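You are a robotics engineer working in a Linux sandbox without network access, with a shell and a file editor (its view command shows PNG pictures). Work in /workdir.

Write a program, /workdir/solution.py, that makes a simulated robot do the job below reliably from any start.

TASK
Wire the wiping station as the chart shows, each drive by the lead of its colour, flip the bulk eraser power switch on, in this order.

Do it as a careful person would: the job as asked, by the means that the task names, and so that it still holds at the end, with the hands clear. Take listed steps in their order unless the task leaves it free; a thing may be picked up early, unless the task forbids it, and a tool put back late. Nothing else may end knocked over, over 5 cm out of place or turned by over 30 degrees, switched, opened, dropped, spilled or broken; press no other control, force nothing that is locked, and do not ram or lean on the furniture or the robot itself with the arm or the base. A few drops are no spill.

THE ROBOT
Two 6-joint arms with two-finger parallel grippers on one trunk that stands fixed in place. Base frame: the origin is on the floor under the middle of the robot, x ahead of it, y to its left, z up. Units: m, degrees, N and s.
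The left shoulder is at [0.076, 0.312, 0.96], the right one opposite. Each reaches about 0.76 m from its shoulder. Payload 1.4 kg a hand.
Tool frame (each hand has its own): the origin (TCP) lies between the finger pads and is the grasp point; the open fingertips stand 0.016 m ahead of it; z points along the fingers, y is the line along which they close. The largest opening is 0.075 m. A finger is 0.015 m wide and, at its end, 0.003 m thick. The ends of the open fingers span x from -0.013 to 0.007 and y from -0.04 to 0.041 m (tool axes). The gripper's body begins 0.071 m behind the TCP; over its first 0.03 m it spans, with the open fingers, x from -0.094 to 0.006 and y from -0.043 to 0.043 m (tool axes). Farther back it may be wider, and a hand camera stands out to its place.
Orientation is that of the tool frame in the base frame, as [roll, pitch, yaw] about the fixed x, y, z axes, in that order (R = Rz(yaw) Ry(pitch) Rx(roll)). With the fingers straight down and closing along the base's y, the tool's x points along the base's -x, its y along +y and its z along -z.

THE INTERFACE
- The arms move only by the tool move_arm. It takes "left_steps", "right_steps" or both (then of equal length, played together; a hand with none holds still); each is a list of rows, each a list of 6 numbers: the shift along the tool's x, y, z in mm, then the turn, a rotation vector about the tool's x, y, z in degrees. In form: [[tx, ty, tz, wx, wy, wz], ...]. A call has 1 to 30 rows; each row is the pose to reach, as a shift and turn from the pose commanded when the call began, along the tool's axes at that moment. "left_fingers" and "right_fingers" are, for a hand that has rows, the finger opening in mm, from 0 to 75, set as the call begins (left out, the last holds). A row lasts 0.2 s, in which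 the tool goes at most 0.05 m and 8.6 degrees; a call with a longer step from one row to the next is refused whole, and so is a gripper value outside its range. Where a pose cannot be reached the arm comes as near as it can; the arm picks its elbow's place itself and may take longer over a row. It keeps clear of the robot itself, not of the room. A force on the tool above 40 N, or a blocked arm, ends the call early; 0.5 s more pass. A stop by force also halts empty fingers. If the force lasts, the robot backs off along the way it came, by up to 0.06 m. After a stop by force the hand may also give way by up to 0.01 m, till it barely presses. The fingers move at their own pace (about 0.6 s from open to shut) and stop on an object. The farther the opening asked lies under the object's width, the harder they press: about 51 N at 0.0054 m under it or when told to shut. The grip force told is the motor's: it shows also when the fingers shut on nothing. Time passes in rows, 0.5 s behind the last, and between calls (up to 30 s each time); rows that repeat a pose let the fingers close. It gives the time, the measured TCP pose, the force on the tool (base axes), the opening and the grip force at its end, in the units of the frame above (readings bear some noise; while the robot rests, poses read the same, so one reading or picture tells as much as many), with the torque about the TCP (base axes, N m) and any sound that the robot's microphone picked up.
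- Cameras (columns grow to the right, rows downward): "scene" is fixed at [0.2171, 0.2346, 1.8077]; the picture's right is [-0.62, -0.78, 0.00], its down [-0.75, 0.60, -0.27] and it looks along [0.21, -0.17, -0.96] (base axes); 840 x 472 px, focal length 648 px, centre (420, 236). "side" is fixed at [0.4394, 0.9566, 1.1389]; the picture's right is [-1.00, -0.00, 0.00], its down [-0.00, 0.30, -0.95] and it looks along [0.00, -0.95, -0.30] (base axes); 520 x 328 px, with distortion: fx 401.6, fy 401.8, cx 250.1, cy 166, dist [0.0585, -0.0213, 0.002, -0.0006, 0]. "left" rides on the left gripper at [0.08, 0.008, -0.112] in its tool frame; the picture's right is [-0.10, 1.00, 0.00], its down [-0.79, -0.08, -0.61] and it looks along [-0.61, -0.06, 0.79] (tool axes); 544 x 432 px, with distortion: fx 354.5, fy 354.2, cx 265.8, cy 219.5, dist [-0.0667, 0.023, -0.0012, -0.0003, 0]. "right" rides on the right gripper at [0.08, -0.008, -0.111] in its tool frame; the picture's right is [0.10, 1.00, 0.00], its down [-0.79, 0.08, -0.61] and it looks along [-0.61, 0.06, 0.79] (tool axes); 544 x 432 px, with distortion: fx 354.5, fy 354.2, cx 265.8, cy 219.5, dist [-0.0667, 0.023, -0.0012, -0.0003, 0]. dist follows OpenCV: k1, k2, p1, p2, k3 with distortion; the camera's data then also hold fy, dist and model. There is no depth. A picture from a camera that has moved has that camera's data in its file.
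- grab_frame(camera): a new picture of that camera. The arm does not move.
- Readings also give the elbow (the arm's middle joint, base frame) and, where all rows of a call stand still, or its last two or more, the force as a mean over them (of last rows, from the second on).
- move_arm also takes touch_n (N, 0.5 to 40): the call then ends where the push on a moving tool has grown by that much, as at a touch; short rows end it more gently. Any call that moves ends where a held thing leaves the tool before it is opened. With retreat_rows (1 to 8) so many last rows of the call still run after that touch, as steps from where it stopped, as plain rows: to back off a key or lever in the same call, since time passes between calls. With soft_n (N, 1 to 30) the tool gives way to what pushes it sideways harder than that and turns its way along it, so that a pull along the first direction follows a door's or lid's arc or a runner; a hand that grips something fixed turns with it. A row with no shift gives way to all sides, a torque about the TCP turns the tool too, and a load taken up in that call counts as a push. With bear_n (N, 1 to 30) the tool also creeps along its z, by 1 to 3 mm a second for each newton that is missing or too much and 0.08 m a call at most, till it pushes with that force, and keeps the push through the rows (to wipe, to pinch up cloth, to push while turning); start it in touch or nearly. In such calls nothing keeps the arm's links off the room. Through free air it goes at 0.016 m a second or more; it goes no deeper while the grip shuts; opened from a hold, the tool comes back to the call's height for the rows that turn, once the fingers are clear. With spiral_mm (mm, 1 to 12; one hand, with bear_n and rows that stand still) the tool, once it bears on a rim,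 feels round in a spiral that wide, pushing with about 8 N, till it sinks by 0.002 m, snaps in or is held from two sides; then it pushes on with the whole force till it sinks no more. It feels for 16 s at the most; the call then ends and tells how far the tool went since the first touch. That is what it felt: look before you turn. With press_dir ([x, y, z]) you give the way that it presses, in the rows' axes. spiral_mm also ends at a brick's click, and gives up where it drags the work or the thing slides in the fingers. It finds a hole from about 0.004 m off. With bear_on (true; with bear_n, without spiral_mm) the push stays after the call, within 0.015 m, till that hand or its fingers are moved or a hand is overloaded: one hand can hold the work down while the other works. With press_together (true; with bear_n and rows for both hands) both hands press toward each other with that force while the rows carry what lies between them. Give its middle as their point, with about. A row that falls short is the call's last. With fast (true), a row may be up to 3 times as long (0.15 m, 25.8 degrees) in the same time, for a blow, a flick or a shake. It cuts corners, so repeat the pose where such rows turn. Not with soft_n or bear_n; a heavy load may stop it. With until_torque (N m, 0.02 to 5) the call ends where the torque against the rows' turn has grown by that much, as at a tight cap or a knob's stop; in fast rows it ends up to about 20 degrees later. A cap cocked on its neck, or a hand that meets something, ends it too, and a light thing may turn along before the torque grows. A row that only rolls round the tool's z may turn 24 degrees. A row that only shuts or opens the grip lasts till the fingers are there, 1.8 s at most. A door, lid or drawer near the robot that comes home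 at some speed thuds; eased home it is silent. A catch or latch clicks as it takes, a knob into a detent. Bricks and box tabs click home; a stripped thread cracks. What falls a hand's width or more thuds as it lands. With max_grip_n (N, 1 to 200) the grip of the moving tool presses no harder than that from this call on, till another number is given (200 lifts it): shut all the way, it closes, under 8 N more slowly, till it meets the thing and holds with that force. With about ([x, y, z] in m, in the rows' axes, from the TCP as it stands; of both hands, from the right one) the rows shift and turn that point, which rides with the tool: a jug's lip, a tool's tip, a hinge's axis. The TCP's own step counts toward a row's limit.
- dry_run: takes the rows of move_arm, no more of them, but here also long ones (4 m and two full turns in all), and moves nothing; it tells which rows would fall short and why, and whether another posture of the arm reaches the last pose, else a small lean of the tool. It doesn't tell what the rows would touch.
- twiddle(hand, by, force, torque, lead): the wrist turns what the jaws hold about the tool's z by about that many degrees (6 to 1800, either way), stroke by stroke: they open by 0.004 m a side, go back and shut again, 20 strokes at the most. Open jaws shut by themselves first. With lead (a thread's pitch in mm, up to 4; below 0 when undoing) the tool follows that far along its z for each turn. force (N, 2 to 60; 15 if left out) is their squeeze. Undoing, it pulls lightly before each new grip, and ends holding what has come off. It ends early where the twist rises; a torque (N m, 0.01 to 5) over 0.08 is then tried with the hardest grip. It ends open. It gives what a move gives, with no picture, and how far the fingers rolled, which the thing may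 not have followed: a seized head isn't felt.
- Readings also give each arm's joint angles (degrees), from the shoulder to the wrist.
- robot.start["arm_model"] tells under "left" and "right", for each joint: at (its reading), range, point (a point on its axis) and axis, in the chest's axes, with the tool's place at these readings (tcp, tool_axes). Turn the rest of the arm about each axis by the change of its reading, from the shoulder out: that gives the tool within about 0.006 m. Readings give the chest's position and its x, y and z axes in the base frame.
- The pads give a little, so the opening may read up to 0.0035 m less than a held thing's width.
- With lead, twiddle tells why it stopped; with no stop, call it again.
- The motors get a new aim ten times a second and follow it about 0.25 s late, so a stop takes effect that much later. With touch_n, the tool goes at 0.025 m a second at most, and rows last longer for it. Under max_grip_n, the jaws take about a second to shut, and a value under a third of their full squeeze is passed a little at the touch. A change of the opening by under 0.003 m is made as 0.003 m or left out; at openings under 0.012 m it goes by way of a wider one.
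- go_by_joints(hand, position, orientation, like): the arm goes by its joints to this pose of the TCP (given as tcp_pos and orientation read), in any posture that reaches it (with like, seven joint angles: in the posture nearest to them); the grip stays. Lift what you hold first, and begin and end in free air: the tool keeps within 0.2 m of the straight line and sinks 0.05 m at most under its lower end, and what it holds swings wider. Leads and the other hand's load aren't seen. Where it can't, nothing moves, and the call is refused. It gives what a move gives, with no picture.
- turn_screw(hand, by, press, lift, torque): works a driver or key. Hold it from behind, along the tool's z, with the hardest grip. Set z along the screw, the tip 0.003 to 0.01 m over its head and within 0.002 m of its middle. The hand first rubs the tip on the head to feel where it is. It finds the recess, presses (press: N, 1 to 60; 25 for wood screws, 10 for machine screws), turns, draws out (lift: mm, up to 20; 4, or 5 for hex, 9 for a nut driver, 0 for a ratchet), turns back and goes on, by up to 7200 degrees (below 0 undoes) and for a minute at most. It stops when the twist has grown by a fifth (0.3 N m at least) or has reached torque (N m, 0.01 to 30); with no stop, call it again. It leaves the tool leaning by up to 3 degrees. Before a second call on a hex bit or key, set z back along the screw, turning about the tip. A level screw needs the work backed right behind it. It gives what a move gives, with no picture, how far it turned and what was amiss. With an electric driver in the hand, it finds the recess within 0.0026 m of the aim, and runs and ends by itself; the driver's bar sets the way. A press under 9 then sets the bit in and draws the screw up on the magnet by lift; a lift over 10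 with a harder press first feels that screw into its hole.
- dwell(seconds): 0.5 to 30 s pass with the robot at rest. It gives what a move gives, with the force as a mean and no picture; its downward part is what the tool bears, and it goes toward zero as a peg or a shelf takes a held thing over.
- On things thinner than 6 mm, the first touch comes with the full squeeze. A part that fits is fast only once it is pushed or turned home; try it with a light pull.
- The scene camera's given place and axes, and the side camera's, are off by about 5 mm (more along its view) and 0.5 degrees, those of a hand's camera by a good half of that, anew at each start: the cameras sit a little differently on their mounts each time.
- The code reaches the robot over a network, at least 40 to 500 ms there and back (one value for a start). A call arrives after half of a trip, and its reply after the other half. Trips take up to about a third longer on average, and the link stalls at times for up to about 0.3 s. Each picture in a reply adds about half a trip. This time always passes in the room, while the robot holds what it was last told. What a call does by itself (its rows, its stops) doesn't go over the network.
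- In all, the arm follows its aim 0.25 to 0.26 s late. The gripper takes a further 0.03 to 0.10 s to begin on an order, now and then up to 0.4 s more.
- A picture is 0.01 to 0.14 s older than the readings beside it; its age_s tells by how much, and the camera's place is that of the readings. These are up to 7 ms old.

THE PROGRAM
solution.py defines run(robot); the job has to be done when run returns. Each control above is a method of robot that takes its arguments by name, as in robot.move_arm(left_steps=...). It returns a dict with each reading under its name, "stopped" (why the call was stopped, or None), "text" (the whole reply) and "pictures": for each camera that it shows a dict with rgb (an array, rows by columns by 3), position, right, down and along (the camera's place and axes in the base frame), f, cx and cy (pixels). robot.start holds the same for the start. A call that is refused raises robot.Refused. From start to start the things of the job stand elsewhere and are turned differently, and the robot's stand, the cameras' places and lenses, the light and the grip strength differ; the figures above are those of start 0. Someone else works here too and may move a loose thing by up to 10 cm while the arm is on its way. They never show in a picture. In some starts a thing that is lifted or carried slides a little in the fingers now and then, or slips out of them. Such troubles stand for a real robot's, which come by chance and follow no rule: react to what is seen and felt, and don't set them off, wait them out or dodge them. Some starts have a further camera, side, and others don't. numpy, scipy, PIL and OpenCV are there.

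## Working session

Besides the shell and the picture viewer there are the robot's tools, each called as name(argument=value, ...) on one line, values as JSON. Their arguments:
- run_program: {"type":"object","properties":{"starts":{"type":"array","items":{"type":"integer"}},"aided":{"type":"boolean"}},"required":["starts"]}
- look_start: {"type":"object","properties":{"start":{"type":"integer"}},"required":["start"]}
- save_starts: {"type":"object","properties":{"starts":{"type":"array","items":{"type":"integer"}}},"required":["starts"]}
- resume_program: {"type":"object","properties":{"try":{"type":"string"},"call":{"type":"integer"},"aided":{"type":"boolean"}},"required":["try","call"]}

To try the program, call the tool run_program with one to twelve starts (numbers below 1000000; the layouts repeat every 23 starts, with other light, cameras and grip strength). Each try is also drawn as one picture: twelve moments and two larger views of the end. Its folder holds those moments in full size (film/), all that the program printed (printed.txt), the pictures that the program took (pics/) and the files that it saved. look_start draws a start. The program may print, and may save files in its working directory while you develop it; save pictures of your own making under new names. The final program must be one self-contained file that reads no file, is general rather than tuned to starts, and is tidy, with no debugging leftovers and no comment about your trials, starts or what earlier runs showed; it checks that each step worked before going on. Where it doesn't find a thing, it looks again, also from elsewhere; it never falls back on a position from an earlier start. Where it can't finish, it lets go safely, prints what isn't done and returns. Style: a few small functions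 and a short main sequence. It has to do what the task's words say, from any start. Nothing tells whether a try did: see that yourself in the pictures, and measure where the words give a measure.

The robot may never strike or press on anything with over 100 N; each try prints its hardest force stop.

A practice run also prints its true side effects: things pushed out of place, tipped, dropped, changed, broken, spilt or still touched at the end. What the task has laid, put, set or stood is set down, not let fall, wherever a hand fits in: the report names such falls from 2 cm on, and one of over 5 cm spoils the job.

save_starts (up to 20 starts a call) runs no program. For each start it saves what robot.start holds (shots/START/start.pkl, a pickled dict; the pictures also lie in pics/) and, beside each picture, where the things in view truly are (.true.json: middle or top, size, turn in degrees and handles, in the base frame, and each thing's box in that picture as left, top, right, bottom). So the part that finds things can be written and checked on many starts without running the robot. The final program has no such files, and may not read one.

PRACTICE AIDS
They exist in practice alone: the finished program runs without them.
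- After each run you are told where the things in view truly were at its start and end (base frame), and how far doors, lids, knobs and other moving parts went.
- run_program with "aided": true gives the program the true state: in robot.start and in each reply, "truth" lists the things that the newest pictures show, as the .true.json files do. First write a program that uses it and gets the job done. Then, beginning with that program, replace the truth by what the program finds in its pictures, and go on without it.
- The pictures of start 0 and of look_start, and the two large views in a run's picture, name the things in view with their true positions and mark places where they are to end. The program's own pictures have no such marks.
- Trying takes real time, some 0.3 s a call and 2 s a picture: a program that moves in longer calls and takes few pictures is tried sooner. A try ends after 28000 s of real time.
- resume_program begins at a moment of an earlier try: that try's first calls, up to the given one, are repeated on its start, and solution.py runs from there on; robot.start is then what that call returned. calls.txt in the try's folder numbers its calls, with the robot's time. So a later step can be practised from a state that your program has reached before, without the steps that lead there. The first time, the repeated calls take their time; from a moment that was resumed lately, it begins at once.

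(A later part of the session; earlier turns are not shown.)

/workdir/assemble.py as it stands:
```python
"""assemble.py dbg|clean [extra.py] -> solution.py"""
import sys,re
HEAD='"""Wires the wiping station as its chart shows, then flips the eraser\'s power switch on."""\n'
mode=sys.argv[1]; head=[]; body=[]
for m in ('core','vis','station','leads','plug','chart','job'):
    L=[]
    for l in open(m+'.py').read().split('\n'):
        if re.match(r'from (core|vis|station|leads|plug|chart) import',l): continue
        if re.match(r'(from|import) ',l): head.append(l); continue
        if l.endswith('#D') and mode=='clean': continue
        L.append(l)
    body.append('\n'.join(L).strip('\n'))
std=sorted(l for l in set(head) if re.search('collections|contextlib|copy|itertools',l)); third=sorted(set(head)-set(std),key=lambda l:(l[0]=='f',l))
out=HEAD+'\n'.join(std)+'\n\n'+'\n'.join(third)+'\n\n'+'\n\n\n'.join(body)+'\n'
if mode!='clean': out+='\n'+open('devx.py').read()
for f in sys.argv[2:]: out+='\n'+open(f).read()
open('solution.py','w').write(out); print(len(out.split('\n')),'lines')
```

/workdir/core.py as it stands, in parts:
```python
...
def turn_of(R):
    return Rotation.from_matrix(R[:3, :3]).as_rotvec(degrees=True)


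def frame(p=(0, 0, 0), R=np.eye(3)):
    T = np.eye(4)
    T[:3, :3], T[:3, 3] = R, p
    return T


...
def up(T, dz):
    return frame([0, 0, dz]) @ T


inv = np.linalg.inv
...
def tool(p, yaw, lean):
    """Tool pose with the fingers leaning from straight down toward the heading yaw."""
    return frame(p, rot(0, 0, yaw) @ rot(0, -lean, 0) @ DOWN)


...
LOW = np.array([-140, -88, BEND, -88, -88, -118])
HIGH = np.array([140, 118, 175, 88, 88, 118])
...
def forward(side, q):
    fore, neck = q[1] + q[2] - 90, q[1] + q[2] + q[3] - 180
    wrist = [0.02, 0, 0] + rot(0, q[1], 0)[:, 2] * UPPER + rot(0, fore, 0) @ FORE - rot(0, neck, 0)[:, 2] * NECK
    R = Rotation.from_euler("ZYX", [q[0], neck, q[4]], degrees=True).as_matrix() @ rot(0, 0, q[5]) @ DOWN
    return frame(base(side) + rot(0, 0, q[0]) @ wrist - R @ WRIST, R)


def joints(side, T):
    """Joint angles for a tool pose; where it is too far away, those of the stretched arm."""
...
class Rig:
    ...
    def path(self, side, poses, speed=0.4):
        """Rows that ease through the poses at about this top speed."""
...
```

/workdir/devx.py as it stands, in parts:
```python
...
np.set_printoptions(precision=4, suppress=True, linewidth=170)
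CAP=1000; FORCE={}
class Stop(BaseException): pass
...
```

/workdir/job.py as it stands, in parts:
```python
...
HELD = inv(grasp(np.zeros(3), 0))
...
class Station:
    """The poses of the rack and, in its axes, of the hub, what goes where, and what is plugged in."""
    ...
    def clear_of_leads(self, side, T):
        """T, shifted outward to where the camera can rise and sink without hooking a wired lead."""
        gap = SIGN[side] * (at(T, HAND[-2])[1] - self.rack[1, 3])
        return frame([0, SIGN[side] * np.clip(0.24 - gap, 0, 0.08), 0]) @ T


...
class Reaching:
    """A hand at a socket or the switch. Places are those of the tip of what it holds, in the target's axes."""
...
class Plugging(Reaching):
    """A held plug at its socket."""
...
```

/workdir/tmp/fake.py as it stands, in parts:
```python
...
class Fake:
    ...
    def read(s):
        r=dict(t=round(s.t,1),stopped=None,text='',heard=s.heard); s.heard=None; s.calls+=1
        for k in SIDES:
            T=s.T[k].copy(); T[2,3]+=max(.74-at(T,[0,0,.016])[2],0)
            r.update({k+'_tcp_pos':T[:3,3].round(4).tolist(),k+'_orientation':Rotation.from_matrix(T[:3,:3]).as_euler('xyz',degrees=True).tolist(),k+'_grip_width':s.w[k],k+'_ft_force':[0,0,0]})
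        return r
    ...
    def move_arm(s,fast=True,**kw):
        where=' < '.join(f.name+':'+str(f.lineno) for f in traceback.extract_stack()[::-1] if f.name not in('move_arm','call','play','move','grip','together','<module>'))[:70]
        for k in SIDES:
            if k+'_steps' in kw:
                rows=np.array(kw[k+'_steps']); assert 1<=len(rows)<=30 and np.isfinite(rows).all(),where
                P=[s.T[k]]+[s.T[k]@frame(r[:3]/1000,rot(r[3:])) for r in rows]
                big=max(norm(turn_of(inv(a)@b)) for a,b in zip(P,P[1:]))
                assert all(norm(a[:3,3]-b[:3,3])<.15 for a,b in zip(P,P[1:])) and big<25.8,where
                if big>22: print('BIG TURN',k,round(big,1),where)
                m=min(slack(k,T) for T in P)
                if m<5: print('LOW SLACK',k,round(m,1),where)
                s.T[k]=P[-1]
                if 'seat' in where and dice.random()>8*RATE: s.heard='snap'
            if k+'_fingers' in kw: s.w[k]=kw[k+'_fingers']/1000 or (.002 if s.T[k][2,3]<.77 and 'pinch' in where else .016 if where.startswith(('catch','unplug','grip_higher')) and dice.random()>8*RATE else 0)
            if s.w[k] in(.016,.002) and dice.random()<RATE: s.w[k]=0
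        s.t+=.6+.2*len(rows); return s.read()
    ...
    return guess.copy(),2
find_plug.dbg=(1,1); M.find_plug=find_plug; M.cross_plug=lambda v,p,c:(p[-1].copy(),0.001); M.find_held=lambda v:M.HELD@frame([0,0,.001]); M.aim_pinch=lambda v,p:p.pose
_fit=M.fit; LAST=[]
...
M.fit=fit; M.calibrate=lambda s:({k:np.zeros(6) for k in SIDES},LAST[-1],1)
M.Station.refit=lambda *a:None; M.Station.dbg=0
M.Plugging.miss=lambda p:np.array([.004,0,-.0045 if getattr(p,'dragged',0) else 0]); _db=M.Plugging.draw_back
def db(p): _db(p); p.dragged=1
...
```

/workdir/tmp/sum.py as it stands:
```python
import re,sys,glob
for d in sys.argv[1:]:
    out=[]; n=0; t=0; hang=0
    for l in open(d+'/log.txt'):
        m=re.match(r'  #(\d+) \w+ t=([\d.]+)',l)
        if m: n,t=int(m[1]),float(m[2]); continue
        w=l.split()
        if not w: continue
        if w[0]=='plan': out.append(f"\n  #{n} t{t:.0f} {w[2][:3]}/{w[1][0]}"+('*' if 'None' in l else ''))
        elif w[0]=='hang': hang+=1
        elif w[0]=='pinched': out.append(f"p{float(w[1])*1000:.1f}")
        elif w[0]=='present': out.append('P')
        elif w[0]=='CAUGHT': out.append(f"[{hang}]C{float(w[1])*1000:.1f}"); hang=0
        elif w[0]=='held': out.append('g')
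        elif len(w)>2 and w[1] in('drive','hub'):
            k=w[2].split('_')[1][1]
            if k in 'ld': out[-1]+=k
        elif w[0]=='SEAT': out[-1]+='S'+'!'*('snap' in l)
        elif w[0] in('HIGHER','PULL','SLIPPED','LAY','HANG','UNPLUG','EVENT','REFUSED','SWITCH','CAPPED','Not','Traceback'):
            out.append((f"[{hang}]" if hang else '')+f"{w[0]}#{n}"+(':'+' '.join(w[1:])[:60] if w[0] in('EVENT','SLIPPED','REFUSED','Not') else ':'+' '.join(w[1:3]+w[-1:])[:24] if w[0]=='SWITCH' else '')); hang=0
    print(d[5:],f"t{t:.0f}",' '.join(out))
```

```bash
cd /workdir && cat vis.py station.py plug.py
```

```text
from core import *
from itertools import product
from scipy.optimize import linear_sum_assignment
from scipy.ndimage import gaussian_filter1d, maximum_filter1d


def block(low, high, bevel=0):
    """Corners of a bevelled box, from sizes in mm."""
    middle, half = np.add(low, high) / 2, np.subtract(high, low) / 2
    return np.array([middle + signs * (half - bevel * (1 - axis))
                     for signs in product((-1, 1), repeat=3) for axis in np.eye(3)]) / 1000


FINGER = np.array([[[6, 0, 15.5], [6, 2.8, 15.5], [-7, 0, 15.5]], [[6, 0, -10.5], [6, 7.2, -10.5], [-25, 0, -10.5]],
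                   [[6, 0, -60.5], [6, 27.8, -60.5], [-60, 0, -60.5]]]) / 1000


def fingers(width):
    return [((FINGER[k:k + 2].reshape(-1, 3) + [0, width / 2, 0]) * [1, s, 1], "black") for s in (1, -1) for k in (0, 1)]


def placed(picture):
    axes = Rotation.from_matrix(np.transpose([picture[k] for k in ("right", "down", "along")]))
    return frame(picture["position"], axes.as_matrix())


class View:
    """A picture of a hand camera, with the poses of hand and camera, and what the gripper leaves free of it."""

    def __init__(self, picture, hand, mount, width=None):
        self.hand, self.eye = hand, hand @ mount
        self.rgb = np.float32(picture["rgb"])
        self.lens = picture
        self.free = np.ones(self.rgb.shape[:2], np.float32)
        half = max(43, 28 + 500 * (width or 0))
        palm = block([-94, -half, -80], [6, half, -66])
        for corners in [palm] + ([] if width is None else [part for part, _ in fingers(width)]):
            cv2.fillConvexPoly(self.free, cv2.convexHull(np.int32(self.pixels(at(self.hand, corners)))), 0)
        self.free = cv2.erode(self.free, np.ones((5, 5)))

    def pixels(self, points):
        p = at(inv(self.eye), points)
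        x, y = (p[..., k] / np.maximum(p[..., 2], 0.005) for k in (0, 1))
        k1, k2, p1, p2, k3 = self.lens["dist"]
        r = np.minimum(x * x + y * y, 2)
        bulge = 1 + r * (k1 + r * (k2 + r * k3)) + 2 * (p1 * y + p2 * x)
        return np.stack([self.lens["f"] * (x * bulge + p2 * r) + self.lens["cx"],
                         self.lens["fy"] * (y * bulge + p1 * r) + self.lens["cy"]], -1)


def sample(image, pixels):
    flat = np.float32(pixels).reshape(len(pixels), -1, 2)
    return cv2.remap(image, flat, None, cv2.INTER_LINEAR).reshape(pixels.shape[:-1] + image.shape[2:])


HUES = {"red": (357, 11), "orange": (24, 11), "yellow": (50, 12), "green": (130, 35), "blue": (223, 12)}


def ramp(x, low, high):
    return np.clip((x - low) / (high - low), 0, 1)


def likeness(rgb, colour):
    """How much each pixel looks like paint of this colour, from 0 to 1."""
    hue, saturation, value = cv2.split(cv2.cvtColor(rgb, cv2.COLOR_RGB2HSV))
    if colour in HUES:
        middle, width = HUES[colour]
        return ramp(abs((hue - middle + 180) % 360 - 180), 1.3 * width, 0.7 * width) * ramp(saturation * value / (value + 20), 0.2, 0.35)
    plain = ramp(saturation * value / (value + 20), 0.3, 0.15)
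    return plain * {"white": ramp(value, 60, 130), "black": ramp(value, 150, 90), "metal": 1}[colour]


def outline(view, parts, pose):
    """Short visible pieces of the outline of convex parts: their ends, outward normals, lengths and colours."""
    colours = sorted({colour for _, colour in parts})
    paint, pieces = np.zeros_like(view.free), []
    for corners, colour in sorted(parts, key=lambda part: -norm(at(pose, part[0].mean(0)) - view.eye[:3, 3])):
        uv = view.pixels(at(pose, corners))
        ring = cv2.convexHull(np.float32(uv), returnPoints=False).ravel()
        cv2.fillConvexPoly(paint, np.int32(uv[ring] * 8), colours.index(colour) + 1, shift=3)
        for a, b in zip(ring, np.roll(ring, -1)):
            length = norm(uv[b] - uv[a])
            count = int(min(np.ceil(length / 14), 20) * (length > 3))
            stops = np.linspace(corners[a], corners[b], count + 1)
            normal = (uv[b] - uv[a])[::-1] * [1, -1] / max(length, 1)
            pieces += [(stops[i:i + 2], normal, length / count, colours.index(colour) + 1) for i in range(count)]
    ends, normals, lengths, labels = map(np.array, zip(*pieces))
    middles = view.pixels(at(pose, ends.mean(1)))
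    inner, outer = (sample(paint, np.round(middles + px * normals)) for px in (-2, 2))
    seen = (inner == labels) & (outer != labels) & (sample(view.free, middles) > 0.9)
    return ends[seen], normals[seen], np.minimum(lengths[seen] / 14, 1), np.array(colours)[labels[seen] - 1]


def evidence(view, pose, ends, normals, colours, step):
    """For each piece, how much the picture looks like its edge at 81 shifts along the normal."""
    along = view.pixels(at(pose, ends[:, :1] + np.linspace(0.1, 0.9, 5)[:, None] * (ends[:, 1:] - ends[:, :1])))
    pad = max(int(4 / step), 20)
    across = np.arange(-40 - pad, 41 + pad)[:, None] * step * normals[:, None]
    rgb = sample(view.rgb, along[:, :, None] + across[:, None]).mean(1)
    blur = lambda a, px: gaussian_filter1d(a, max(px / step, 0.5), axis=1)
    edge = norm(np.gradient(blur(rgb, 0.6), axis=1), axis=2) / step
    edge = edge / (np.sqrt(blur(edge ** 2, 3)) + 3)
    inside = np.zeros_like(edge)
    for colour in set(colours):
        inside[colours == colour] = likeness(rgb[colours == colour], colour)
    inside = blur(inside, 1)
    before, after = (np.roll(inside, k * int(2.5 / step + 0.5), 1) for k in (1, -1))
    region = -gaussian_filter1d(inside, 8, axis=1, order=1) * 20
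    table = edge * (0.25 + 0.25 * before + 0.25 * np.maximum(before - after, 0)) + region * min(2 * step, 1)
    return (table * sample(view.free, along[:, 2, None] + across))[:, pad:-pad]


def moved(pose, change):
    return pose @ frame(change[:3], rot(change[3:]))


def fit(views, parts, pose, spread, reaches=(12, 5, 3)):
    """The pose near the given one at which the parts' outline fits the pictures best, and how well it does."""
    dice, change, spread = np.random.default_rng(0), np.zeros(6), np.array(spread, float)
    for reach in reaches:
        now, step = moved(pose, change * spread), reach / 40
        pieces = [(view, *outline(view, parts, now)) for view in views]
        if min(len(ends) for _, ends, *_ in pieces) < 6:
            return pose, 0
        weights = np.concatenate([lengths for *_, lengths, _ in pieces])
        table = np.concatenate([evidence(view, now, ends, normals, colours, step) for view, ends, normals, _, colours in pieces])
        place = lambda T: np.concatenate([(view.pixels(at(T, ends.mean(1))) * normals).sum(1) for view, ends, normals, *_ in pieces])
        slopes = (np.array([place(moved(pose, (change + 0.01 * e) * spread)) for e in np.eye(6)]) - place(now)) / 0.01
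        mean, cov = np.zeros(6), inv(np.eye(6) + slopes @ slopes.T / len(table) / (reach / 3) ** 2)
        for soften in np.r_[np.linspace(4, 0.5, 8), [0.5] * 6]:
            soft = np.pad(gaussian_filter1d(table * weights[:, None], soften, axis=1), ((0, 0), (1, 1)))
            tries = dice.multivariate_normal(mean, cov, 500)
            shifts = np.clip(tries @ slopes / step + 41.5, 0, 82).astype(int)
            scores = soft[np.arange(len(table)), shifts].sum(1)
            best = tries[np.argsort(((change + tries) ** 2).sum(1) / 4 - scores)[:40]]
            mean, cov = best.mean(0), 0.25 * cov + np.cov(best.T)
        change += mean
    return moved(pose, change * spread), scores.max() / weights.sum()
from vis import *
from scipy.optimize import least_squares

COLOURS = list(HUES) + ["white"]
ROW = (2.5 - np.arange(6))[:, None] * [0, 1, 0]
DRIVES, PORTS = 0.044 * ROW, 0.038 * ROW
DRIVE = block([-26, -11, -70], [51.6, 11, 0], 2.6)
DIGITS = PORTS + np.transpose([[-29, -28.4, -28.2, -28.3, -27.9, -28.3], [0.4, 0.5, 0.1, -0.2, 0.5, 0.7], [0] * 6]) / 1000
SWITCH = np.array([-0.003, -0.1298, 0.009])


def rack_parts(order):
    return [(DRIVE + place, colour) for place, colour in zip(DRIVES, order)]


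def scan(view, image, points, middle, far, step):
    """What the image shows at the points of a thing, for each place around middle where it may stand."""
    grid = np.stack(np.meshgrid(*[np.arange(-r, r, step) for r in far], [0]), -1).reshape(-1, 3)
    turns = [rot(0, 0, yaw) for yaw in range(-18, 19, 3)]
    shown = np.concatenate([sample(image, view.pixels(at(middle, grid[:, None] + points.reshape(-1, 3) @ R.T))) for R in turns])
    pose = lambda k: middle @ frame(grid[k % len(grid)], turns[k // len(grid)])
    return shown.reshape((-1,) + points.shape[:-1] + image.shape[2:]), pose


def find_rack(view):
    """The rack's pose and its drives' colours from left to right."""
    maps = np.dstack([cv2.blur(likeness(view.rgb, colour), (5, 5)) * view.free for colour in COLOURS])
    spots = np.array([[-26, 0, -60], [-26, 0, -30], [-23, -6, 0], [-23, 6, 0], [45, -6, 0], [45, 6, 0]]) / 1000
    shown, pose = scan(view, maps, DRIVES[:, None] + spots, frame([0.58, 0.04, TABLE + 0.105]), (0.08, 0.12), 0.007)
    shown = shown.mean(2)
    best = (shown.max(1) @ [1, 1, 1, 1, 1, 0.3]).argmax()
    order = [COLOURS[k] for k in linear_sum_assignment(-shown[best])[1]]
    pose, quality = fit([view], rack_parts(order), pose(best), [0.015] * 3 + [3] * 3, (20, 10, 5, 3))
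    return pose, order, quality


def sheet(low, high, step=0.001):
    """A grid of points in the plane z = 0."""
    return np.moveaxis(np.mgrid[low[0]:high[0]:step, low[1]:high[1]:step, :1][..., 0], 0, -1)


def white_print(view):
    light = view.rgb.min(2)
    return ramp(light / (cv2.morphologyEx(light, cv2.MORPH_OPEN, np.ones((25, 25))) + 20), 1.25, 1.9) * view.free


def fit_digits(view, pose, spread):
    """The pose near the given one at which the hub's digits fit the picture, and how many of them do."""
    light, change, spread = view.rgb.min(2), np.zeros(6), np.array(spread, float)
    patch = sheet((-0.012, -0.012), (0.0121, 0.0121), 0.0005).reshape(-1, 3)
    for tolerance in (10, 5, 2, 1, 1):
        now = moved(pose, change * spread)
        pixels = view.pixels(at(now, DIGITS[:, None] + patch))
        shown = sample(light, pixels)
        ground, white = np.percentile(shown, (40, 95), axis=1)[..., None]
        ink = ramp((shown - ground) / (white - ground + 1), 0.3, 0.7)
        place = lambda T, points=DIGITS: view.pixels(at(T, points)).ravel()
        misses = place(now, DIGITS + ink @ patch / (ink.sum(1)[:, None] + 1e-6)) - place(now)
        seen = (abs(ink.mean(1) - 0.19) < 0.06) & (white > 1.3 * ground)[:, 0] & (sample(view.free, pixels).mean(1) > 0.95)
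        weights = seen / (1 + (norm(misses.reshape(6, 2), axis=1) / tolerance) ** 2)
        slopes = np.array([place(moved(pose, (change + 0.01 * e) * spread)) - place(now) for e in np.eye(6)]) / 0.01
        weighted = slopes * np.repeat(weights, 2)
        change += np.linalg.solve(weighted @ slopes.T + 0.25 * np.eye(6), weighted @ misses - 0.25 * change)
    return moved(pose, change * spread), (weights > 0.3).sum()


def find_hub(view, guess, far):
    """The hub's pose within far (ahead, aside) of the guess, and how many of its digits were seen."""
    maps = np.dstack([cv2.GaussianBlur(a, (0, 0), 4) for a in (white_print(view), likeness(view.rgb, "red"))])
    spots = np.r_[DIGITS, DIGITS + [0, 0.019, 0], [SWITCH]]
    shown, pose = scan(view, maps, spots, guess, far, 0.004)
    best = (shown[:, :6, 0].sum(1) - shown[:, 6:12, 0].sum(1) + shown[:, 12, 1]).argmax()
    return fit_digits(view, pose(best), [0.01, 0.01, 0.0001, 0.05, 0.05, 3])


def switch_lean(view, hub):
    """How far behind the row of ports the red lever's middle shows."""
    around = sheet((-0.03, -0.015), (0.03, 0.015)) + SWITCH * [0, 1, 1]
    red = sample(likeness(view.rgb, "red"), view.pixels(at(hub, around)))
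    return (red * around[..., 0]).sum() / (red.sum() + 1e-6)


def calibrate(sights):
    """Both arms' joint offsets, the rack's pose and the worst misfit, from joint readings with hand poses in the rack's axes."""
    unpack = lambda x: (dict(zip(SIDES, x[:12].reshape(2, 6))), frame(x[12:15] / 100 + [0.58, 0.04, TABLE + 0.104], rot(0, 0, x[15])))

    def misfits(x):
        offsets, rack = unpack(x)
        errors = [inv(forward(side, q + offsets[side])) @ rack @ hand for side, q, hand in sights]
        doubts = np.tile([1.5, 0.5, 0.8, 1.8, 1.5, 2.7], 2)
        return np.r_[np.ravel([np.r_[E[:3, 3] / 0.002, turn_of(E) / 0.4] for E in errors]), x[:12] / doubts, x[14] / 0.5]

    best = least_squares(misfits, np.zeros(16))
    return *unpack(best.x), abs(best.fun).max()
from station import *
from copy import copy


def cone(low, low_radius, high, high_radius):
    return np.array([rot(0, 0, a) @ [r, 0, z] for z, r in ((low, low_radius), (high, high_radius)) for a in range(0, 360, 30)]) / 1000


BODY, METAL = block([-4.9, -8.5, -12.6], [4.9, 8.5, 11.9], 1.6), block([-2.7, -6, -21.5], [2.7, 6, -10.6], 0.5)
RELIEF, CABLE = cone(11.9, 3.76, 21.5, 2.6), cone(21.5, 1.9, 38, 1.9)
TIP = np.array([0, 0, -0.0215])
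# Edges of a held plug that face the camera: x, then y and z of both ends (mm), and a weight.
CREASES = np.array([[-2.4, -4.5, -21.5, 4.5, -21.5, 1], [-4, -4.5, -12.6, 4.5, -12.6, 1]] + [
    line for s in (-1, 1) for line in ([-3.3, 4.5 * s, 11.9, 6.5 * s, 11.9, 0.5], [-2.3, 6 * s, -20, 6 * s, -14, 1],
                                       [-3.3, 8.5 * s, -10, 8.5 * s, 10, 1], [0, 3.6 * s, 13, 2.7 * s, 20.5, 0.5])])


def plug_parts(colour):
    return [(BODY, colour), (METAL, "metal"), (RELIEF, colour), (CABLE, colour)]


def strokes(image, noise):
    """Edges as vectors at twice their angle, so that either contrast counts alike, and their strength."""
    gx, gy = (cv2.Sobel(np.atleast_3d(image), cv2.CV_32F, *d).reshape(image.shape[:2] + (-1,)) / 8 for d in ((1, 0), (0, 1)))
    xx, xy, yy = (gx * gx).sum(2), (gx * gy).sum(2), (gy * gy).sum(2)
    strength = np.sqrt(xx + yy) + 1e-6
    scale = 1 / strength / (np.sqrt(cv2.GaussianBlur(xx + yy, (0, 0), 2.5)) + noise)
    return np.dstack([(xx - yy) * scale, 2 * xy * scale, (xx + yy) * scale])


def plug_stencil(view, pose):
    """Weights for strokes and colour round a plug at this pose, and the pixel of their corner."""
    rings = [view.pixels(at(pose, part)) for part in (METAL, BODY, RELIEF, CABLE)]
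    corner = np.concatenate(rings).min(0).astype(int) - 8
    shape = np.zeros((np.concatenate(rings).max(0).astype(int) + 8 - corner)[::-1], np.uint8)
    for ring, shade in zip(rings, (100, 200, 200, 200)):
        cv2.fillConvexPoly(shape, cv2.convexHull(np.int32((ring - corner) * 8)), shade, cv2.LINE_AA, 3)
    edges, paint = strokes(np.float32(shape), 3), np.float32(shape > 150)
    core, halo = cv2.erode(paint, np.ones((7, 7))), cv2.dilate(paint, np.ones((13, 13))) * (shape == 0)
    share = lambda a: a / (a.sum() + 1e-6)
    return np.dstack([edges[..., :2] / edges[..., 2].sum(), -0.3 * share(core), share(paint) - share(halo)]), corner


def plug_maps(view, colour):
    paint = likeness(view.rgb, colour) * (0.15 if colour == "white" else 0.6)
    maps = cv2.GaussianBlur(np.dstack([strokes(view.rgb, 3), paint]) * view.free[..., None], (0, 0), 0.8)
    return cv2.copyMakeBorder(maps, *[600] * 4, cv2.BORDER_CONSTANT)


def match_plug(view, maps, pose, px):
    """How well a plug of this pose shows within px pixels of its place, and the pose shifted there."""
    stencil, (u, v) = plug_stencil(view, pose)
    window = maps[600 + v - px:600 + v + px + len(stencil), 600 + u - px:600 + u + px + stencil.shape[1]]
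    _, score, _, place = cv2.minMaxLoc(cv2.matchTemplate(window, np.float32(stencil), cv2.TM_CCORR))
    depth = at(inv(view.eye), pose[:3, 3])[2]
    return score, frame(view.eye[:3, :2] @ np.subtract(place, px) * depth / view.lens["f"]) @ pose


def find_plug(view, colour, guess, far, tilt):
    """The pose of a hanging plug within about far (m) and tilt (degrees) of the guess, and how well it fits."""
    maps, eye = plug_maps(view, colour), view.eye[:3, 3]
    ray = guess[:3, 3] - eye
    px, sizes = int(min(far / norm(ray) * view.lens["f"], 200)), int(far / norm(ray) / 0.08)
    heading = np.degrees(np.arctan2(ray[1], ray[0]))
    roll = np.degrees(np.arctan2(*(rot(0, 0, -heading) @ guess[:3, 2])[1:] * [-1, 1]))
    tries = product(1.08 ** np.arange(-sizes, sizes + 1), roll + np.arange(-tilt, tilt + 1, 7), (0, 45, 90, 135))
    poses = [frame(eye + scale * ray, rot(0, 0, heading) @ rot(a, 0, 0) @ rot(0, 0, b)) for scale, a, b in tries]
    found = sorted((match_plug(view, maps, pose, px) for pose in poses), key=lambda match: -match[0])
    fits = [fit([view], plug_parts(colour), pose, [0.008] * 3 + [5, 5, 20], (6, 3, 2)) + (score,) for score, pose in found[:3]]
    pose, quality, score = max(fits, key=lambda f: f[1] + f[2])
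    find_plug.dbg = quality, score  #D
    return pose, quality + score + 0.35 * (colour == "white")


def cross_plug(views, poses, colour):
    """The pose of a plug that was found in two views, and how far their rays miss each other."""
    eyes = [view.eye[:3, 3] for view in views]
    rays = [(pose[:3, 3] - eye) / norm(pose[:3, 3] - eye) for pose, eye in zip(poses, eyes)]
    across = [np.eye(3) - np.outer(ray, ray) for ray in rays]
    middle = np.linalg.solve(sum(across), sum(A @ eye for A, eye in zip(across, eyes)))
    axis = np.cross(*[np.cross(ray, pose[:3, 2]) for ray, pose in zip(rays, poses)])
    upright = frame(middle, Rotation.align_vectors([axis * np.sign(axis[2])], [[0, 0, 1]])[0].as_matrix())
    misses, views = [A @ (middle - eye) for A, eye in zip(across, eyes)], [copy(view) for view in views]
    for view, miss in zip(views, misses):
        view.eye = frame(miss) @ view.eye
    maps, turned = [plug_maps(view, colour) for view in views], [moved(upright, [0] * 5 + [yaw]) for yaw in range(0, 180, 12)]
    scores = [sum(match_plug(view, m, pose, 2)[0] for view, m in zip(views, maps)) / 2 for pose in turned]
    fits = [fit(views, plug_parts(colour), turned[k], [0.002] * 3 + [3, 3, 10], (4, 2, 2)) + (scores[k],) for k in np.argsort(scores)[-3:]]
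    cross_plug.dbg = fits, scores  #D
    return max(fits, key=lambda f: f[1] + f[2])[0], norm(misses[0] - misses[1])
```

```bash
cd /workdir && cat leads.py chart.py
```

```text
from station import *
from collections import namedtuple
from scipy.spatial import cKDTree

MAT = np.array([76, 126, 156])
PAINTS = {"red": (200, 50, 52), "orange": (235, 130, 55), "yellow": (230, 205, 65), "green": (62, 140, 78),
          "blue": (60, 100, 190), "white": (225, 228, 228)}
FINGERTIP = np.array([0, 0, 0.016])
HAND = np.array([[x, s * y, z] for x, y, z in ((-94, 43, -71), (-60, 50, -60), (-25, 25, -10), (6, 20, 15), (100, 30, -110))
                 for s in (-1, 0, 1)]) / 1000


def disc(size):
    return cv2.getStructuringElement(cv2.MORPH_ELLIPSE, (size, size))


def opened(mask, size):
    return cv2.morphologyEx(np.uint8(mask), cv2.MORPH_OPEN, disc(size), borderValue=0)


def table_map(view, middle, far):
    """Points of the table in steps of 1 mm, and the number of the lead colour at each (0: mat, -1: anything else)."""
    points = sheet((-far, -far), (far, far)) + middle
    pixels = view.pixels(points)
    rgb = sample(view.rgb, pixels) * (sample(view.free, pixels) > 0.99)[..., None]
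    rgb *= MAT / np.median(np.r_[rgb[rgb[..., 2] > 1.25 * rgb[..., 0] + 5], [MAT]], 0)
    known = [(s * MAT, 0) for s in np.linspace(0.45, 1.25, 9)] + [(np.full(3, grey), -1) for grey in range(0, 160, 25)]
    known += [(s * (a * np.array(PAINTS[colour]) + (1 - a) * MAT), k + 1) for k, colour in enumerate(COLOURS)
              for a in (1.15, 1, 0.8, 0.6) for s in (0.7, 0.85, 1, 1.15)]
    weigh = np.float32([[0.2, 0.2, 0.2], [0.7, -0.7, 0], [0.4, 0.4, -0.8]]).T
    shades = np.float32([shade for shade, _ in known]) @ weigh
    labels = np.array([label for _, label in known])[(rgb @ weigh @ shades.T - (shades ** 2).sum(1) / 2).argmax(2)]
    bare, mat = np.argwhere(opened(labels == 0, 15)), np.zeros(labels.shape, np.uint8)
    if len(bare):
        cv2.fillConvexPoly(mat, cv2.convexHull(np.int32(bare[:, ::-1])), 1)
    table_map.dbg = rgb  #D
    return points, np.where(mat > cv2.dilate(opened(labels != 0, 35), disc(9)), labels, -1)


def cable_spots(labels, colour):
    """Places on a cable: the pixel, the heading away from the nearer plug, the way to that plug and the room beside it."""
    mask, taken = opened(labels == COLOURS.index(colour) + 1, 2), np.argwhere(opened(labels != 0, 2))
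    wide, reached, way = cv2.dilate(mask, disc(5)), cv2.dilate(opened(mask, 11), disc(17)), np.full(mask.shape, 0.02)
    for _ in range(70):
        way += 0.002 * (1 - reached)
        reached |= cv2.dilate(reached, disc(5)) & wide
    own = np.argwhere(mask)
    for pixel in own[way[mask > 0] > 0.035][::16]:
        piece = own[norm(own - pixel, axis=1) < 12]
        offsets = piece - piece.mean(0)
        sizes, axes = np.linalg.eigh(offsets.T @ offsets / len(piece))
        if sizes[0] > 4 or sizes[1] < 30:
            continue
        along = axes[:, 1] * (1 if offsets @ axes[:, 1] @ way[tuple(piece.T)] > 0 else -1)
        aside, ahead = abs((taken - piece.mean(0)) @ axes).T
        room = aside[(ahead < 16) & (aside > 4.5 + ahead / 4)].min(initial=40)
        yield tuple(np.int32(piece.mean(0).round())), np.degrees(np.arctan2(*along[::-1])), way[tuple(pixel)], room / 1000


def breaks(labels, colour):
    """How often a lead is cut by what lies on it."""
    mask = opened(labels == COLOURS.index(colour) + 1, 2)
    pieces = cv2.connectedComponents(mask | cv2.dilate(opened(labels < 0, 15), disc(9)))[1]
    return (np.bincount(pieces[mask > 0], minlength=1) > 170).sum() - 1


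def clearance(T, rack, hub):
    """How far the hand stays from the rack, the hub and the chart behind them."""
    hand = at(T, HAND)
    gaps = [max(0.63, T[0, 3] + 0.05) + 0.3 * (hand[:, 2] - TABLE) - hand[:, 0]]
    for pose, low, high in zip((rack, hub), ([-37, -134, -105], [-50, -149, -30]), ([52, 134, 0], [26, 116, 25])):
        inside = at(inv(pose), hand) * 1000
        gaps.append(norm(inside - inside.clip(low, high), axis=1) / 1000)
    return np.min(gaps)


Pinch = namedtuple("Pinch", "colour pose way room lead")


def plan_pinch(side, view, middle, colours, rack, hub, missed):
    """The best pinch: just behind a plug that lies on the camera's side, or else anywhere (its way is None)."""
    points, labels = table_map(view, middle, 0.25)
    plans = []
    for colour in colours:
        covered = 5 * breaks(labels, colour)
        for pixel, heading, way, room in cable_spots(labels, colour):
            cost = covered + 500 * max(0.02 - room, 0) + 5 * points[pixel][0]
            cost += 3 * sum(norm(points[pixel] - place) < 0.025 for place in missed)
            for off, lean, flip in product(range(-40, 41, 10), range(0, 41, 10), (0, 180)):
                good = 0.05 < way < 0.105 and not flip
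                plans.append((cost + (off / 30) ** 2 + lean / 60 + (20 * abs(way - 0.08) if good else 8),
                              colour, pixel, heading + off + flip, lean, way if good else None, room))
    for cost, colour, pixel, heading, lean, way, room in sorted(plans, key=lambda plan: plan[0])[:6000]:
        T = tool(points[pixel] - [0, 0, 0.003], heading, lean) @ frame([-0.004 if lean else 0, 0, -0.016])
        if clearance(T, rack, hub) > 0.012 and all(slack(side, up(T, dz)) > 8 for dz in (0, -0.03, 0.07)):
            plan_pinch.dbg = cost, heading, lean, labels, points  #D
            return Pinch(colour, T, way, room, points[labels == COLOURS.index(colour) + 1])


def aim_pinch(view, plan):
    """The planned pose put right over the cable; None if the lead does not lie there any more."""
    spot = at(plan.pose, FINGERTIP)
    points, labels = table_map(view, spot + [0, 0, 0.003], 0.14)
    cable = points[(opened(labels == COLOURS.index(plan.colour) + 1, 2) > 0) & (norm(points - spot, axis=2) < 0.05)]
    if len(cable) < 60 or np.percentile(cKDTree(plan.lead[:, :2]).query(cable[:, :2])[0], 80) > 0.025:
        return None
    nearest = cable[norm(cable - spot, axis=1).argmin()]
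    shift = (cable[norm(cable - nearest, axis=1) < 0.007].mean(0) - spot) * [1, 1, 0]
    return frame(shift) @ plan.pose if norm(shift) < 0.025 else None
from station import *


def chart_icons(rgb, colour):
    """The middles of the patches of this colour that have an icon's shape and lie on white paper."""
    count, numbers, sizes, middles = cv2.connectedComponentsWithStats(np.uint8(likeness(rgb, colour) > 0.5))
    paper = likeness(rgb, "white")
    for number in np.flatnonzero((sizes[:, 4] > 200) & (sizes[:, 4] < 2000) & (sizes[:, 2] > 1.5 * sizes[:, 3])):
        grown = [cv2.dilate(np.uint8(numbers == number), np.ones((k, k))) for k in (5, 9)]
        if paper[grown[1] > grown[0]].mean() > 0.7:
            yield (*middles[number], COLOURS.index(colour))


def read_chart(view):
    """The colours of ports 1 to 6, or None. White has a gap in the column, or the end that is not under the title."""
    board = sheet((-0.45, -0.4), (0, 0.55), 0.0015)[..., [2, 1, 0]] * [1, 1, -1] + [0.8, 0, 0.68]
    rgb = sample(view.rgb, view.pixels(board))
    rgb = 200 * rgb / (cv2.morphologyEx(cv2.blur(rgb, (3, 3)), cv2.MORPH_CLOSE, np.ones((15, 75))) + 5)
    read_chart.dbg = rgb, None  #D
    for icons in product(*[chart_icons(rgb, colour) for colour in HUES]):
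        icons = np.array(sorted(icons, key=lambda icon: icon[1]))
        steps = np.diff(icons[:, :2], axis=0)
        step = np.median(steps, 0)
        wide = steps[:, 1] > 1.5 * step[1]
        if wide.sum() > 1 or norm(steps / (1 + wide[:, None]) - step, axis=1).max() > 0.45 * step[1]:
            continue
        letters = lambda place: abs(np.diff(cv2.getRectSubPix(rgb.max(2), (int(2 * step[1]), int(step[1])), tuple(place)))).mean(1).max()
        titled = letters(icons[0, :2] - step) > 0.55 * letters(icons[0, :2] - [2.5 * step[1], 0])
        read_chart.dbg = rgb, np.array([letters(icons[0, :2] - step), letters(icons[-1, :2] + 1.15 * step)]) / letters(icons[0, :2] - [2.5 * step[1], 0])  #D
        order = [COLOURS[int(k)] for k in icons[:, 2]]
        order.insert(wide.argmax() + 1 if wide.any() else 5 * titled, "white")
        return order
```

```bash
cd /workdir && python3 - <<'E'
s=open('tmp/fake.py').read()
s=s.replace("where.startswith(('catch','unplug','grip_higher'))","where.startswith(('close_on','unplug'))")
s=s.replace("M.find_held=lambda v:M.HELD@frame([0,0,.001])","M.find_held=lambda v:M.HELD@frame(M.SNUG+dice.normal(0,.0015,3)*[1,0,1])")
s=s.replace("M.Station.refit=lambda *a:None","M.Station.refit=lambda *a:True")
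s=s.replace("M.Plugging.miss=lambda p:np.array([.004,0,-.0045 if getattr(p,'dragged',0) else 0]);","M.Reaching.miss=lambda p:np.array([.004,0,-.0045 if getattr(p,'dragged',0) else 0]);")
open('tmp/fake.py','w').write(s)
s=open('tmp/sum.py').read()
s=s.replace("out.append(f\"[{hang}]C{float(w[1])*1000:.1f}\"); hang=0","out.append((f\"[{hang}]\" if hang else '')+f\"C{float(w[1])*1000:.1f}\"); hang=0")
open('tmp/sum.py','w').write(s)
E
ls tmp/fake_extra.py 2>/dev/null; python3 assemble.py dbg; time python3 tmp/fake.py 4 0 1 > tmp/f.txt 2>&1; grep -v '^   \|^  hang\|^  cross' tmp/f.txt | tail -50 | cut -c1-200
```

```text
1340 lines
  pinched 0.002
LOW SLACK left 1.0 pinch:865 < pick_lead:901 < run:1283 < run:1338
LOW SLACK left 1.0 hand_over:1027 < wire:1229 < run:1286 < run:1338
CAUGHT 0.016 [ 4.7  0.  -1.1] 182_rclose_on [-0. -0. -0.] 
  present [  0.   0. -65.] [ 0.0023  0.0088 -0.01  ]
  present [ 0.  0. 65.] [-0.0032 -0.0095 -0.007 ]
CAUGHT 0.016 [0.4 0.  0.9] 204_lclose_on [ 0.  0. -0.] 
CHECK both 204 309.2
SEAT 18 snap
SEAT 18 snap
CHECK done 229 348.9
plan right white [ 0.37  -0.263  0.754] 0.08200000000000005 0.04 [   1.9 -101.7    0. ]
  touch 0.74 off [-0. -0.  0.] 36.0
  pinched 0.002
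  present [ 0.  0. 20.] [ 0.0018  0.001  -0.0114]
  present [  0.   0. -35.] [ 0.016  -0.0056 -0.0194]
CAUGHT 0.016 [-1.   0.   0.1] 267_lclose_on [ 0. -0. -0.] 
  present [ 0.  0. 40.] [ 0.0028 -0.0004  0.0048]
CAUGHT 0.016 [1.5 0.  3.8] 283_rclose_on [-0. -0. -0.] 
CAUGHT 0.016 [-1.8  0.   1.7] 287_rclose_on [-0. -0. -0.] 
CHECK both 287 435.9
SEAT 18 snap
SEAT 18 snap
CHECK done 312 475.8
plan right orange [ 0.484 -0.261  0.754] 0.08000000000000004 0.04 [  2.4 -83.    0. ]
  touch 0.74 off [0. 0. 0.] 36.0
  pinched 0.002
  present [  0.   0. -50.] [ 0.0125 -0.0057 -0.0187]
CAUGHT 0.016 [0.1 0.  2.7] 339_lclose_on [ 0. -0. -0.] 
CAUGHT 0.016 [-2.1  0.  -0.7] 349_rclose_on [-0. -0. -0.] 
CHECK both 349 533.7
SEAT 18 snap
SEAT 18 snap
CHECK done 374 573.4
plan right blue [ 0.561 -0.26   0.754] 0.08000000000000004 0.022 [  2.8 -83.1   0. ]
  touch 0.74 off [0. 0. 0.] 25.600820219483296
  pinched 0.002
CAUGHT 0.016 [-0.9  0.  -0.8] 395_lclose_on [ 0.  0. -0.] 
  present [ 0.  0. 65.] [-0.0011 -0.0116  0.0007]
CAUGHT 0.016 [-2.5  0.  -0.8] 411_rclose_on [-0. -0. -0.] 
CHECK both 411 633.1
SEAT 18 snap
SEAT 18 snap
CHECK done 436 673.8
SWITCH 9  0 -0.006233527355604295
SWITCH 14  0 -0.006233527355604295
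SWITCH 20  0 -0.006233527355604295
SWITCH 26  0 -0.006233527355604295
Not done: all leads are wired, but the switch is still off.
t 746.2999999999978 calls 326 pics 167
real	0m10.284s
user	0m9.147s
sys	0m1.241s
```

```bash
cd /workdir && grep -B3 -A1 'LOW SLACK\|BIG' tmp/f.txt | cut -c1-200 | head -60; for a in "3 0.01 2" "5 0.02 3" "4 0.01 5"; do python3 tmp/fake.py $a > tmp/f2.txt 2>&1; echo == $a; grep 'LOW\|BIG\|Trace\|Error\|^t \|Not\|HANG\|UNPLUG\|LAY' tmp/f2.txt | cut -c1-160 | sort | uniq -c | head -30; done
```

```text
SEAT 18 snap
CHECK done 161 240.7
plan left red [0.565 0.354 0.754] 0.07600000000000004 0.04 [ 2.9 82.3  0. ]
LOW SLACK left 1.0 pinch:844 < pick_lead:901 < run:1283 < run:1338
  touch 0.74 off [-0.  0.  0.] 36.0
  pinched 0.002
LOW SLACK left 1.0 pinch:865 < pick_lead:901 < run:1283 < run:1338
LOW SLACK left 1.0 hand_over:1027 < wire:1229 < run:1286 < run:1338
  hang [0.3875 0.0368 0.8703] 4 10 [1 1] 177_rspot 
== 3 0.01 2
      1 HANG AGAIN right {}
      1 LAY DOWN right
      2 LOW SLACK left 1.0 hand_over:1027 < wire:1229 < run:1286 < run:1338
      2 LOW SLACK left 1.0 pinch:844 < pick_lead:901 < run:1283 < run:1338
      2 LOW SLACK left 1.0 pinch:865 < pick_lead:901 < run:1283 < run:1338
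      1 Not done: all leads are wired, but the switch is still off.
      1 t 884.8999999999962 calls 387 pics 201
== 5 0.02 3
      1 HANG AGAIN left {'right': 'plug'}
      6 HANG AGAIN left {}
      1 HANG AGAIN right {'left': 'plug'}
      7 HANG AGAIN right {}
      2 LAY DOWN left
     13 LAY DOWN right
      4 LOW SLACK left 1.0 hand_over:1027 < wire:1229 < run:1286 < run:1338
      1 LOW SLACK left 1.0 pick_lead:906 < run:1283 < run:1338
      5 LOW SLACK left 1.0 pinch:844 < pick_lead:901 < run:1283 < run:1338
      4 LOW SLACK left 1.0 pinch:865 < pick_lead:901 < run:1283 < run:1338
      1 LOW SLACK left 1.0 pinch:871 < pick_lead:901 < run:1283 < run:1338
      1 LOW SLACK left 4.4 hand_over:1027 < wire:1229 < run:1286 < run:1338
      1 LOW SLACK left 4.4 pinch:865 < pick_lead:901 < run:1283 < run:1338
      1 LOW SLACK left 4.5 pinch:844 < pick_lead:901 < run:1283 < run:1338
      2 LOW SLACK right 1.0 catch:1004 < wire:1230 < run:1286 < run:1338
      2 LOW SLACK right 1.0 catch:1009 < wire:1230 < run:1286 < run:1338
      2 LOW SLACK right 1.0 catch:1010 < wire:1230 < run:1286 < run:1338
      2 LOW SLACK right 1.0 close_on:980 < catch:1005 < wire:1230 < run:1286 < run:1338
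      2 LOW SLACK right 1.0 spot:950 < catch:999 < wire:1230 < run:1286 < run:1338
      1 Not done: all leads are wired, but the switch is still off.
      1 UNPLUG left green
      1 t 2178.199999999981 calls 1016 pics 484
== 4 0.01 5
      1 HANG AGAIN left {}
      1 HANG AGAIN right {'left': 'cable'}
      3 HANG AGAIN right {}
      1 LAY DOWN left
      3 LAY DOWN right
      1 LOW SLACK left 1.0 hand_over:1027 < wire:1229 < run:1286 < run:1338
      1 LOW SLACK left 1.0 pinch:844 < pick_lead:901 < run:1283 < run:1338
      1 LOW SLACK left 1.0 pinch:865 < pick_lead:901 < run:1283 < run:1338
      1 LOW SLACK right 1.0 catch:1004 < wire:1230 < run:1286 < run:1338
      1 Not done: all leads are wired, but the switch is still off.
      1 UNPLUG left yellow
      1 t 1113.8999999999905 calls 495 pics 237
```

```bash
cd /workdir && cat > tmp/q1.py <<'E'
import sys; sys.path.insert(0,'/workdir')
from job import *
np.set_printoptions(precision=3,suppress=True)
st=Station(); st.rack=frame([.58,.044,.845])
for p,h in (([.565,.354,.754],82),([.58,.32,.754],82),([.561,-.26,.754],-83),([.53,.28,.754],90)):
    side='left' if p[1]>0 else 'right'
    T=tool(p,h,0); o=st.clear_of_leads(side,up(T,.05))
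    for X in (up(T,.05),o,up(o,.06)):
        q=joints(side,X); qc=np.clip(q,LOW+[1,1,3,1,1,1],HIGH-1); F=forward(side,qc)
        print(side,X[:3,3],q.round(),F[:3,3]-X[:3,3],turn_of(inv(X)@F).round(1))
E
python3 tmp/q1.py
```

```text
left [0.565 0.354 0.804] [11. 70. 35. 75.  0. 71.] [ 0.  0. -0.] [ 0.  0. -0.]
left [0.565 0.383 0.804] [14. 75. 25. 80.  0. 68.] [ 0.  0. -0.] [0. 0. 0.]
left [0.565 0.383 0.864] [14. 72. 18. 90.  0. 68.] [ 0.002  0.    -0.003] [ 2.7 -1.1  0. ]
left [0.58  0.32  0.804] [ 7. 78. 18. 83.  0. 75.] [-0.001 -0.    -0.   ] [0. 0. 0.]
left [0.58  0.383 0.804] [14. 79. 18. 83.  0. 68.] [-0.012 -0.003 -0.002] [ 0.  0. -0.]
left [0.58  0.383 0.864] [14. 72. 18. 89.  0. 68.] [-0.013 -0.003 -0.007] [ 2.3 -0.9 -0. ]
right [ 0.561 -0.26   0.804] [ -0.  64.  48.  69.   0. -83.] [ 0.  0. -0.] [0. 0. 0.]
right [ 0.561 -0.295  0.804] [ -4.  64.  47.  69.   0. -79.] [ 0.  0. -0.] [ 0.  0. -0.]
right [ 0.561 -0.295  0.864] [ -4.  64.  33.  83.   0. -79.] [ 0.  0. -0.] [ 0.  0. -0.]
left [0.53  0.28  0.804] [ 3. 53. 69. 59.  0. 87.] [0. 0. 0.] [ 0.  0. -0.]
left [0.53  0.36  0.804] [12. 56. 63. 61.  0. 78.] [0. 0. 0.] [ 0. -0. -0.]
left [0.53  0.36  0.864] [12. 53. 55. 73.  0. 78.] [ 0.  0. -0.] [ 0.  0. -0.]
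```

```bash
cd /workdir && sed -i "s/^CAP=1000; FORCE={}/CAP=1100; FORCE={31:{'drive':1},32:{'hub':1},19:{'drive':1}}/" devx.py && sed -i 's/from scipy.ndimage import gaussian_filter1d, maximum_filter1d/from scipy.ndimage import gaussian_filter1d/' vis.py && grep -n maximum_filter1d *.py; python3 assemble.py dbg && python3 tmp/fake.py 4 0 1 | tail -2; cp job.py old/job_026.py; df -h /workdir | tail -1; du -sh runs
```

```text
solution.py:9:from scipy.ndimage import gaussian_filter1d, maximum_filter1d
1340 lines
Not done: all leads are wired, but the switch is still off.
t 746.2999999999978 calls 326 pics 167
/dev/vda        252G  5.0G   77G   7% /
3.1G	runs
```

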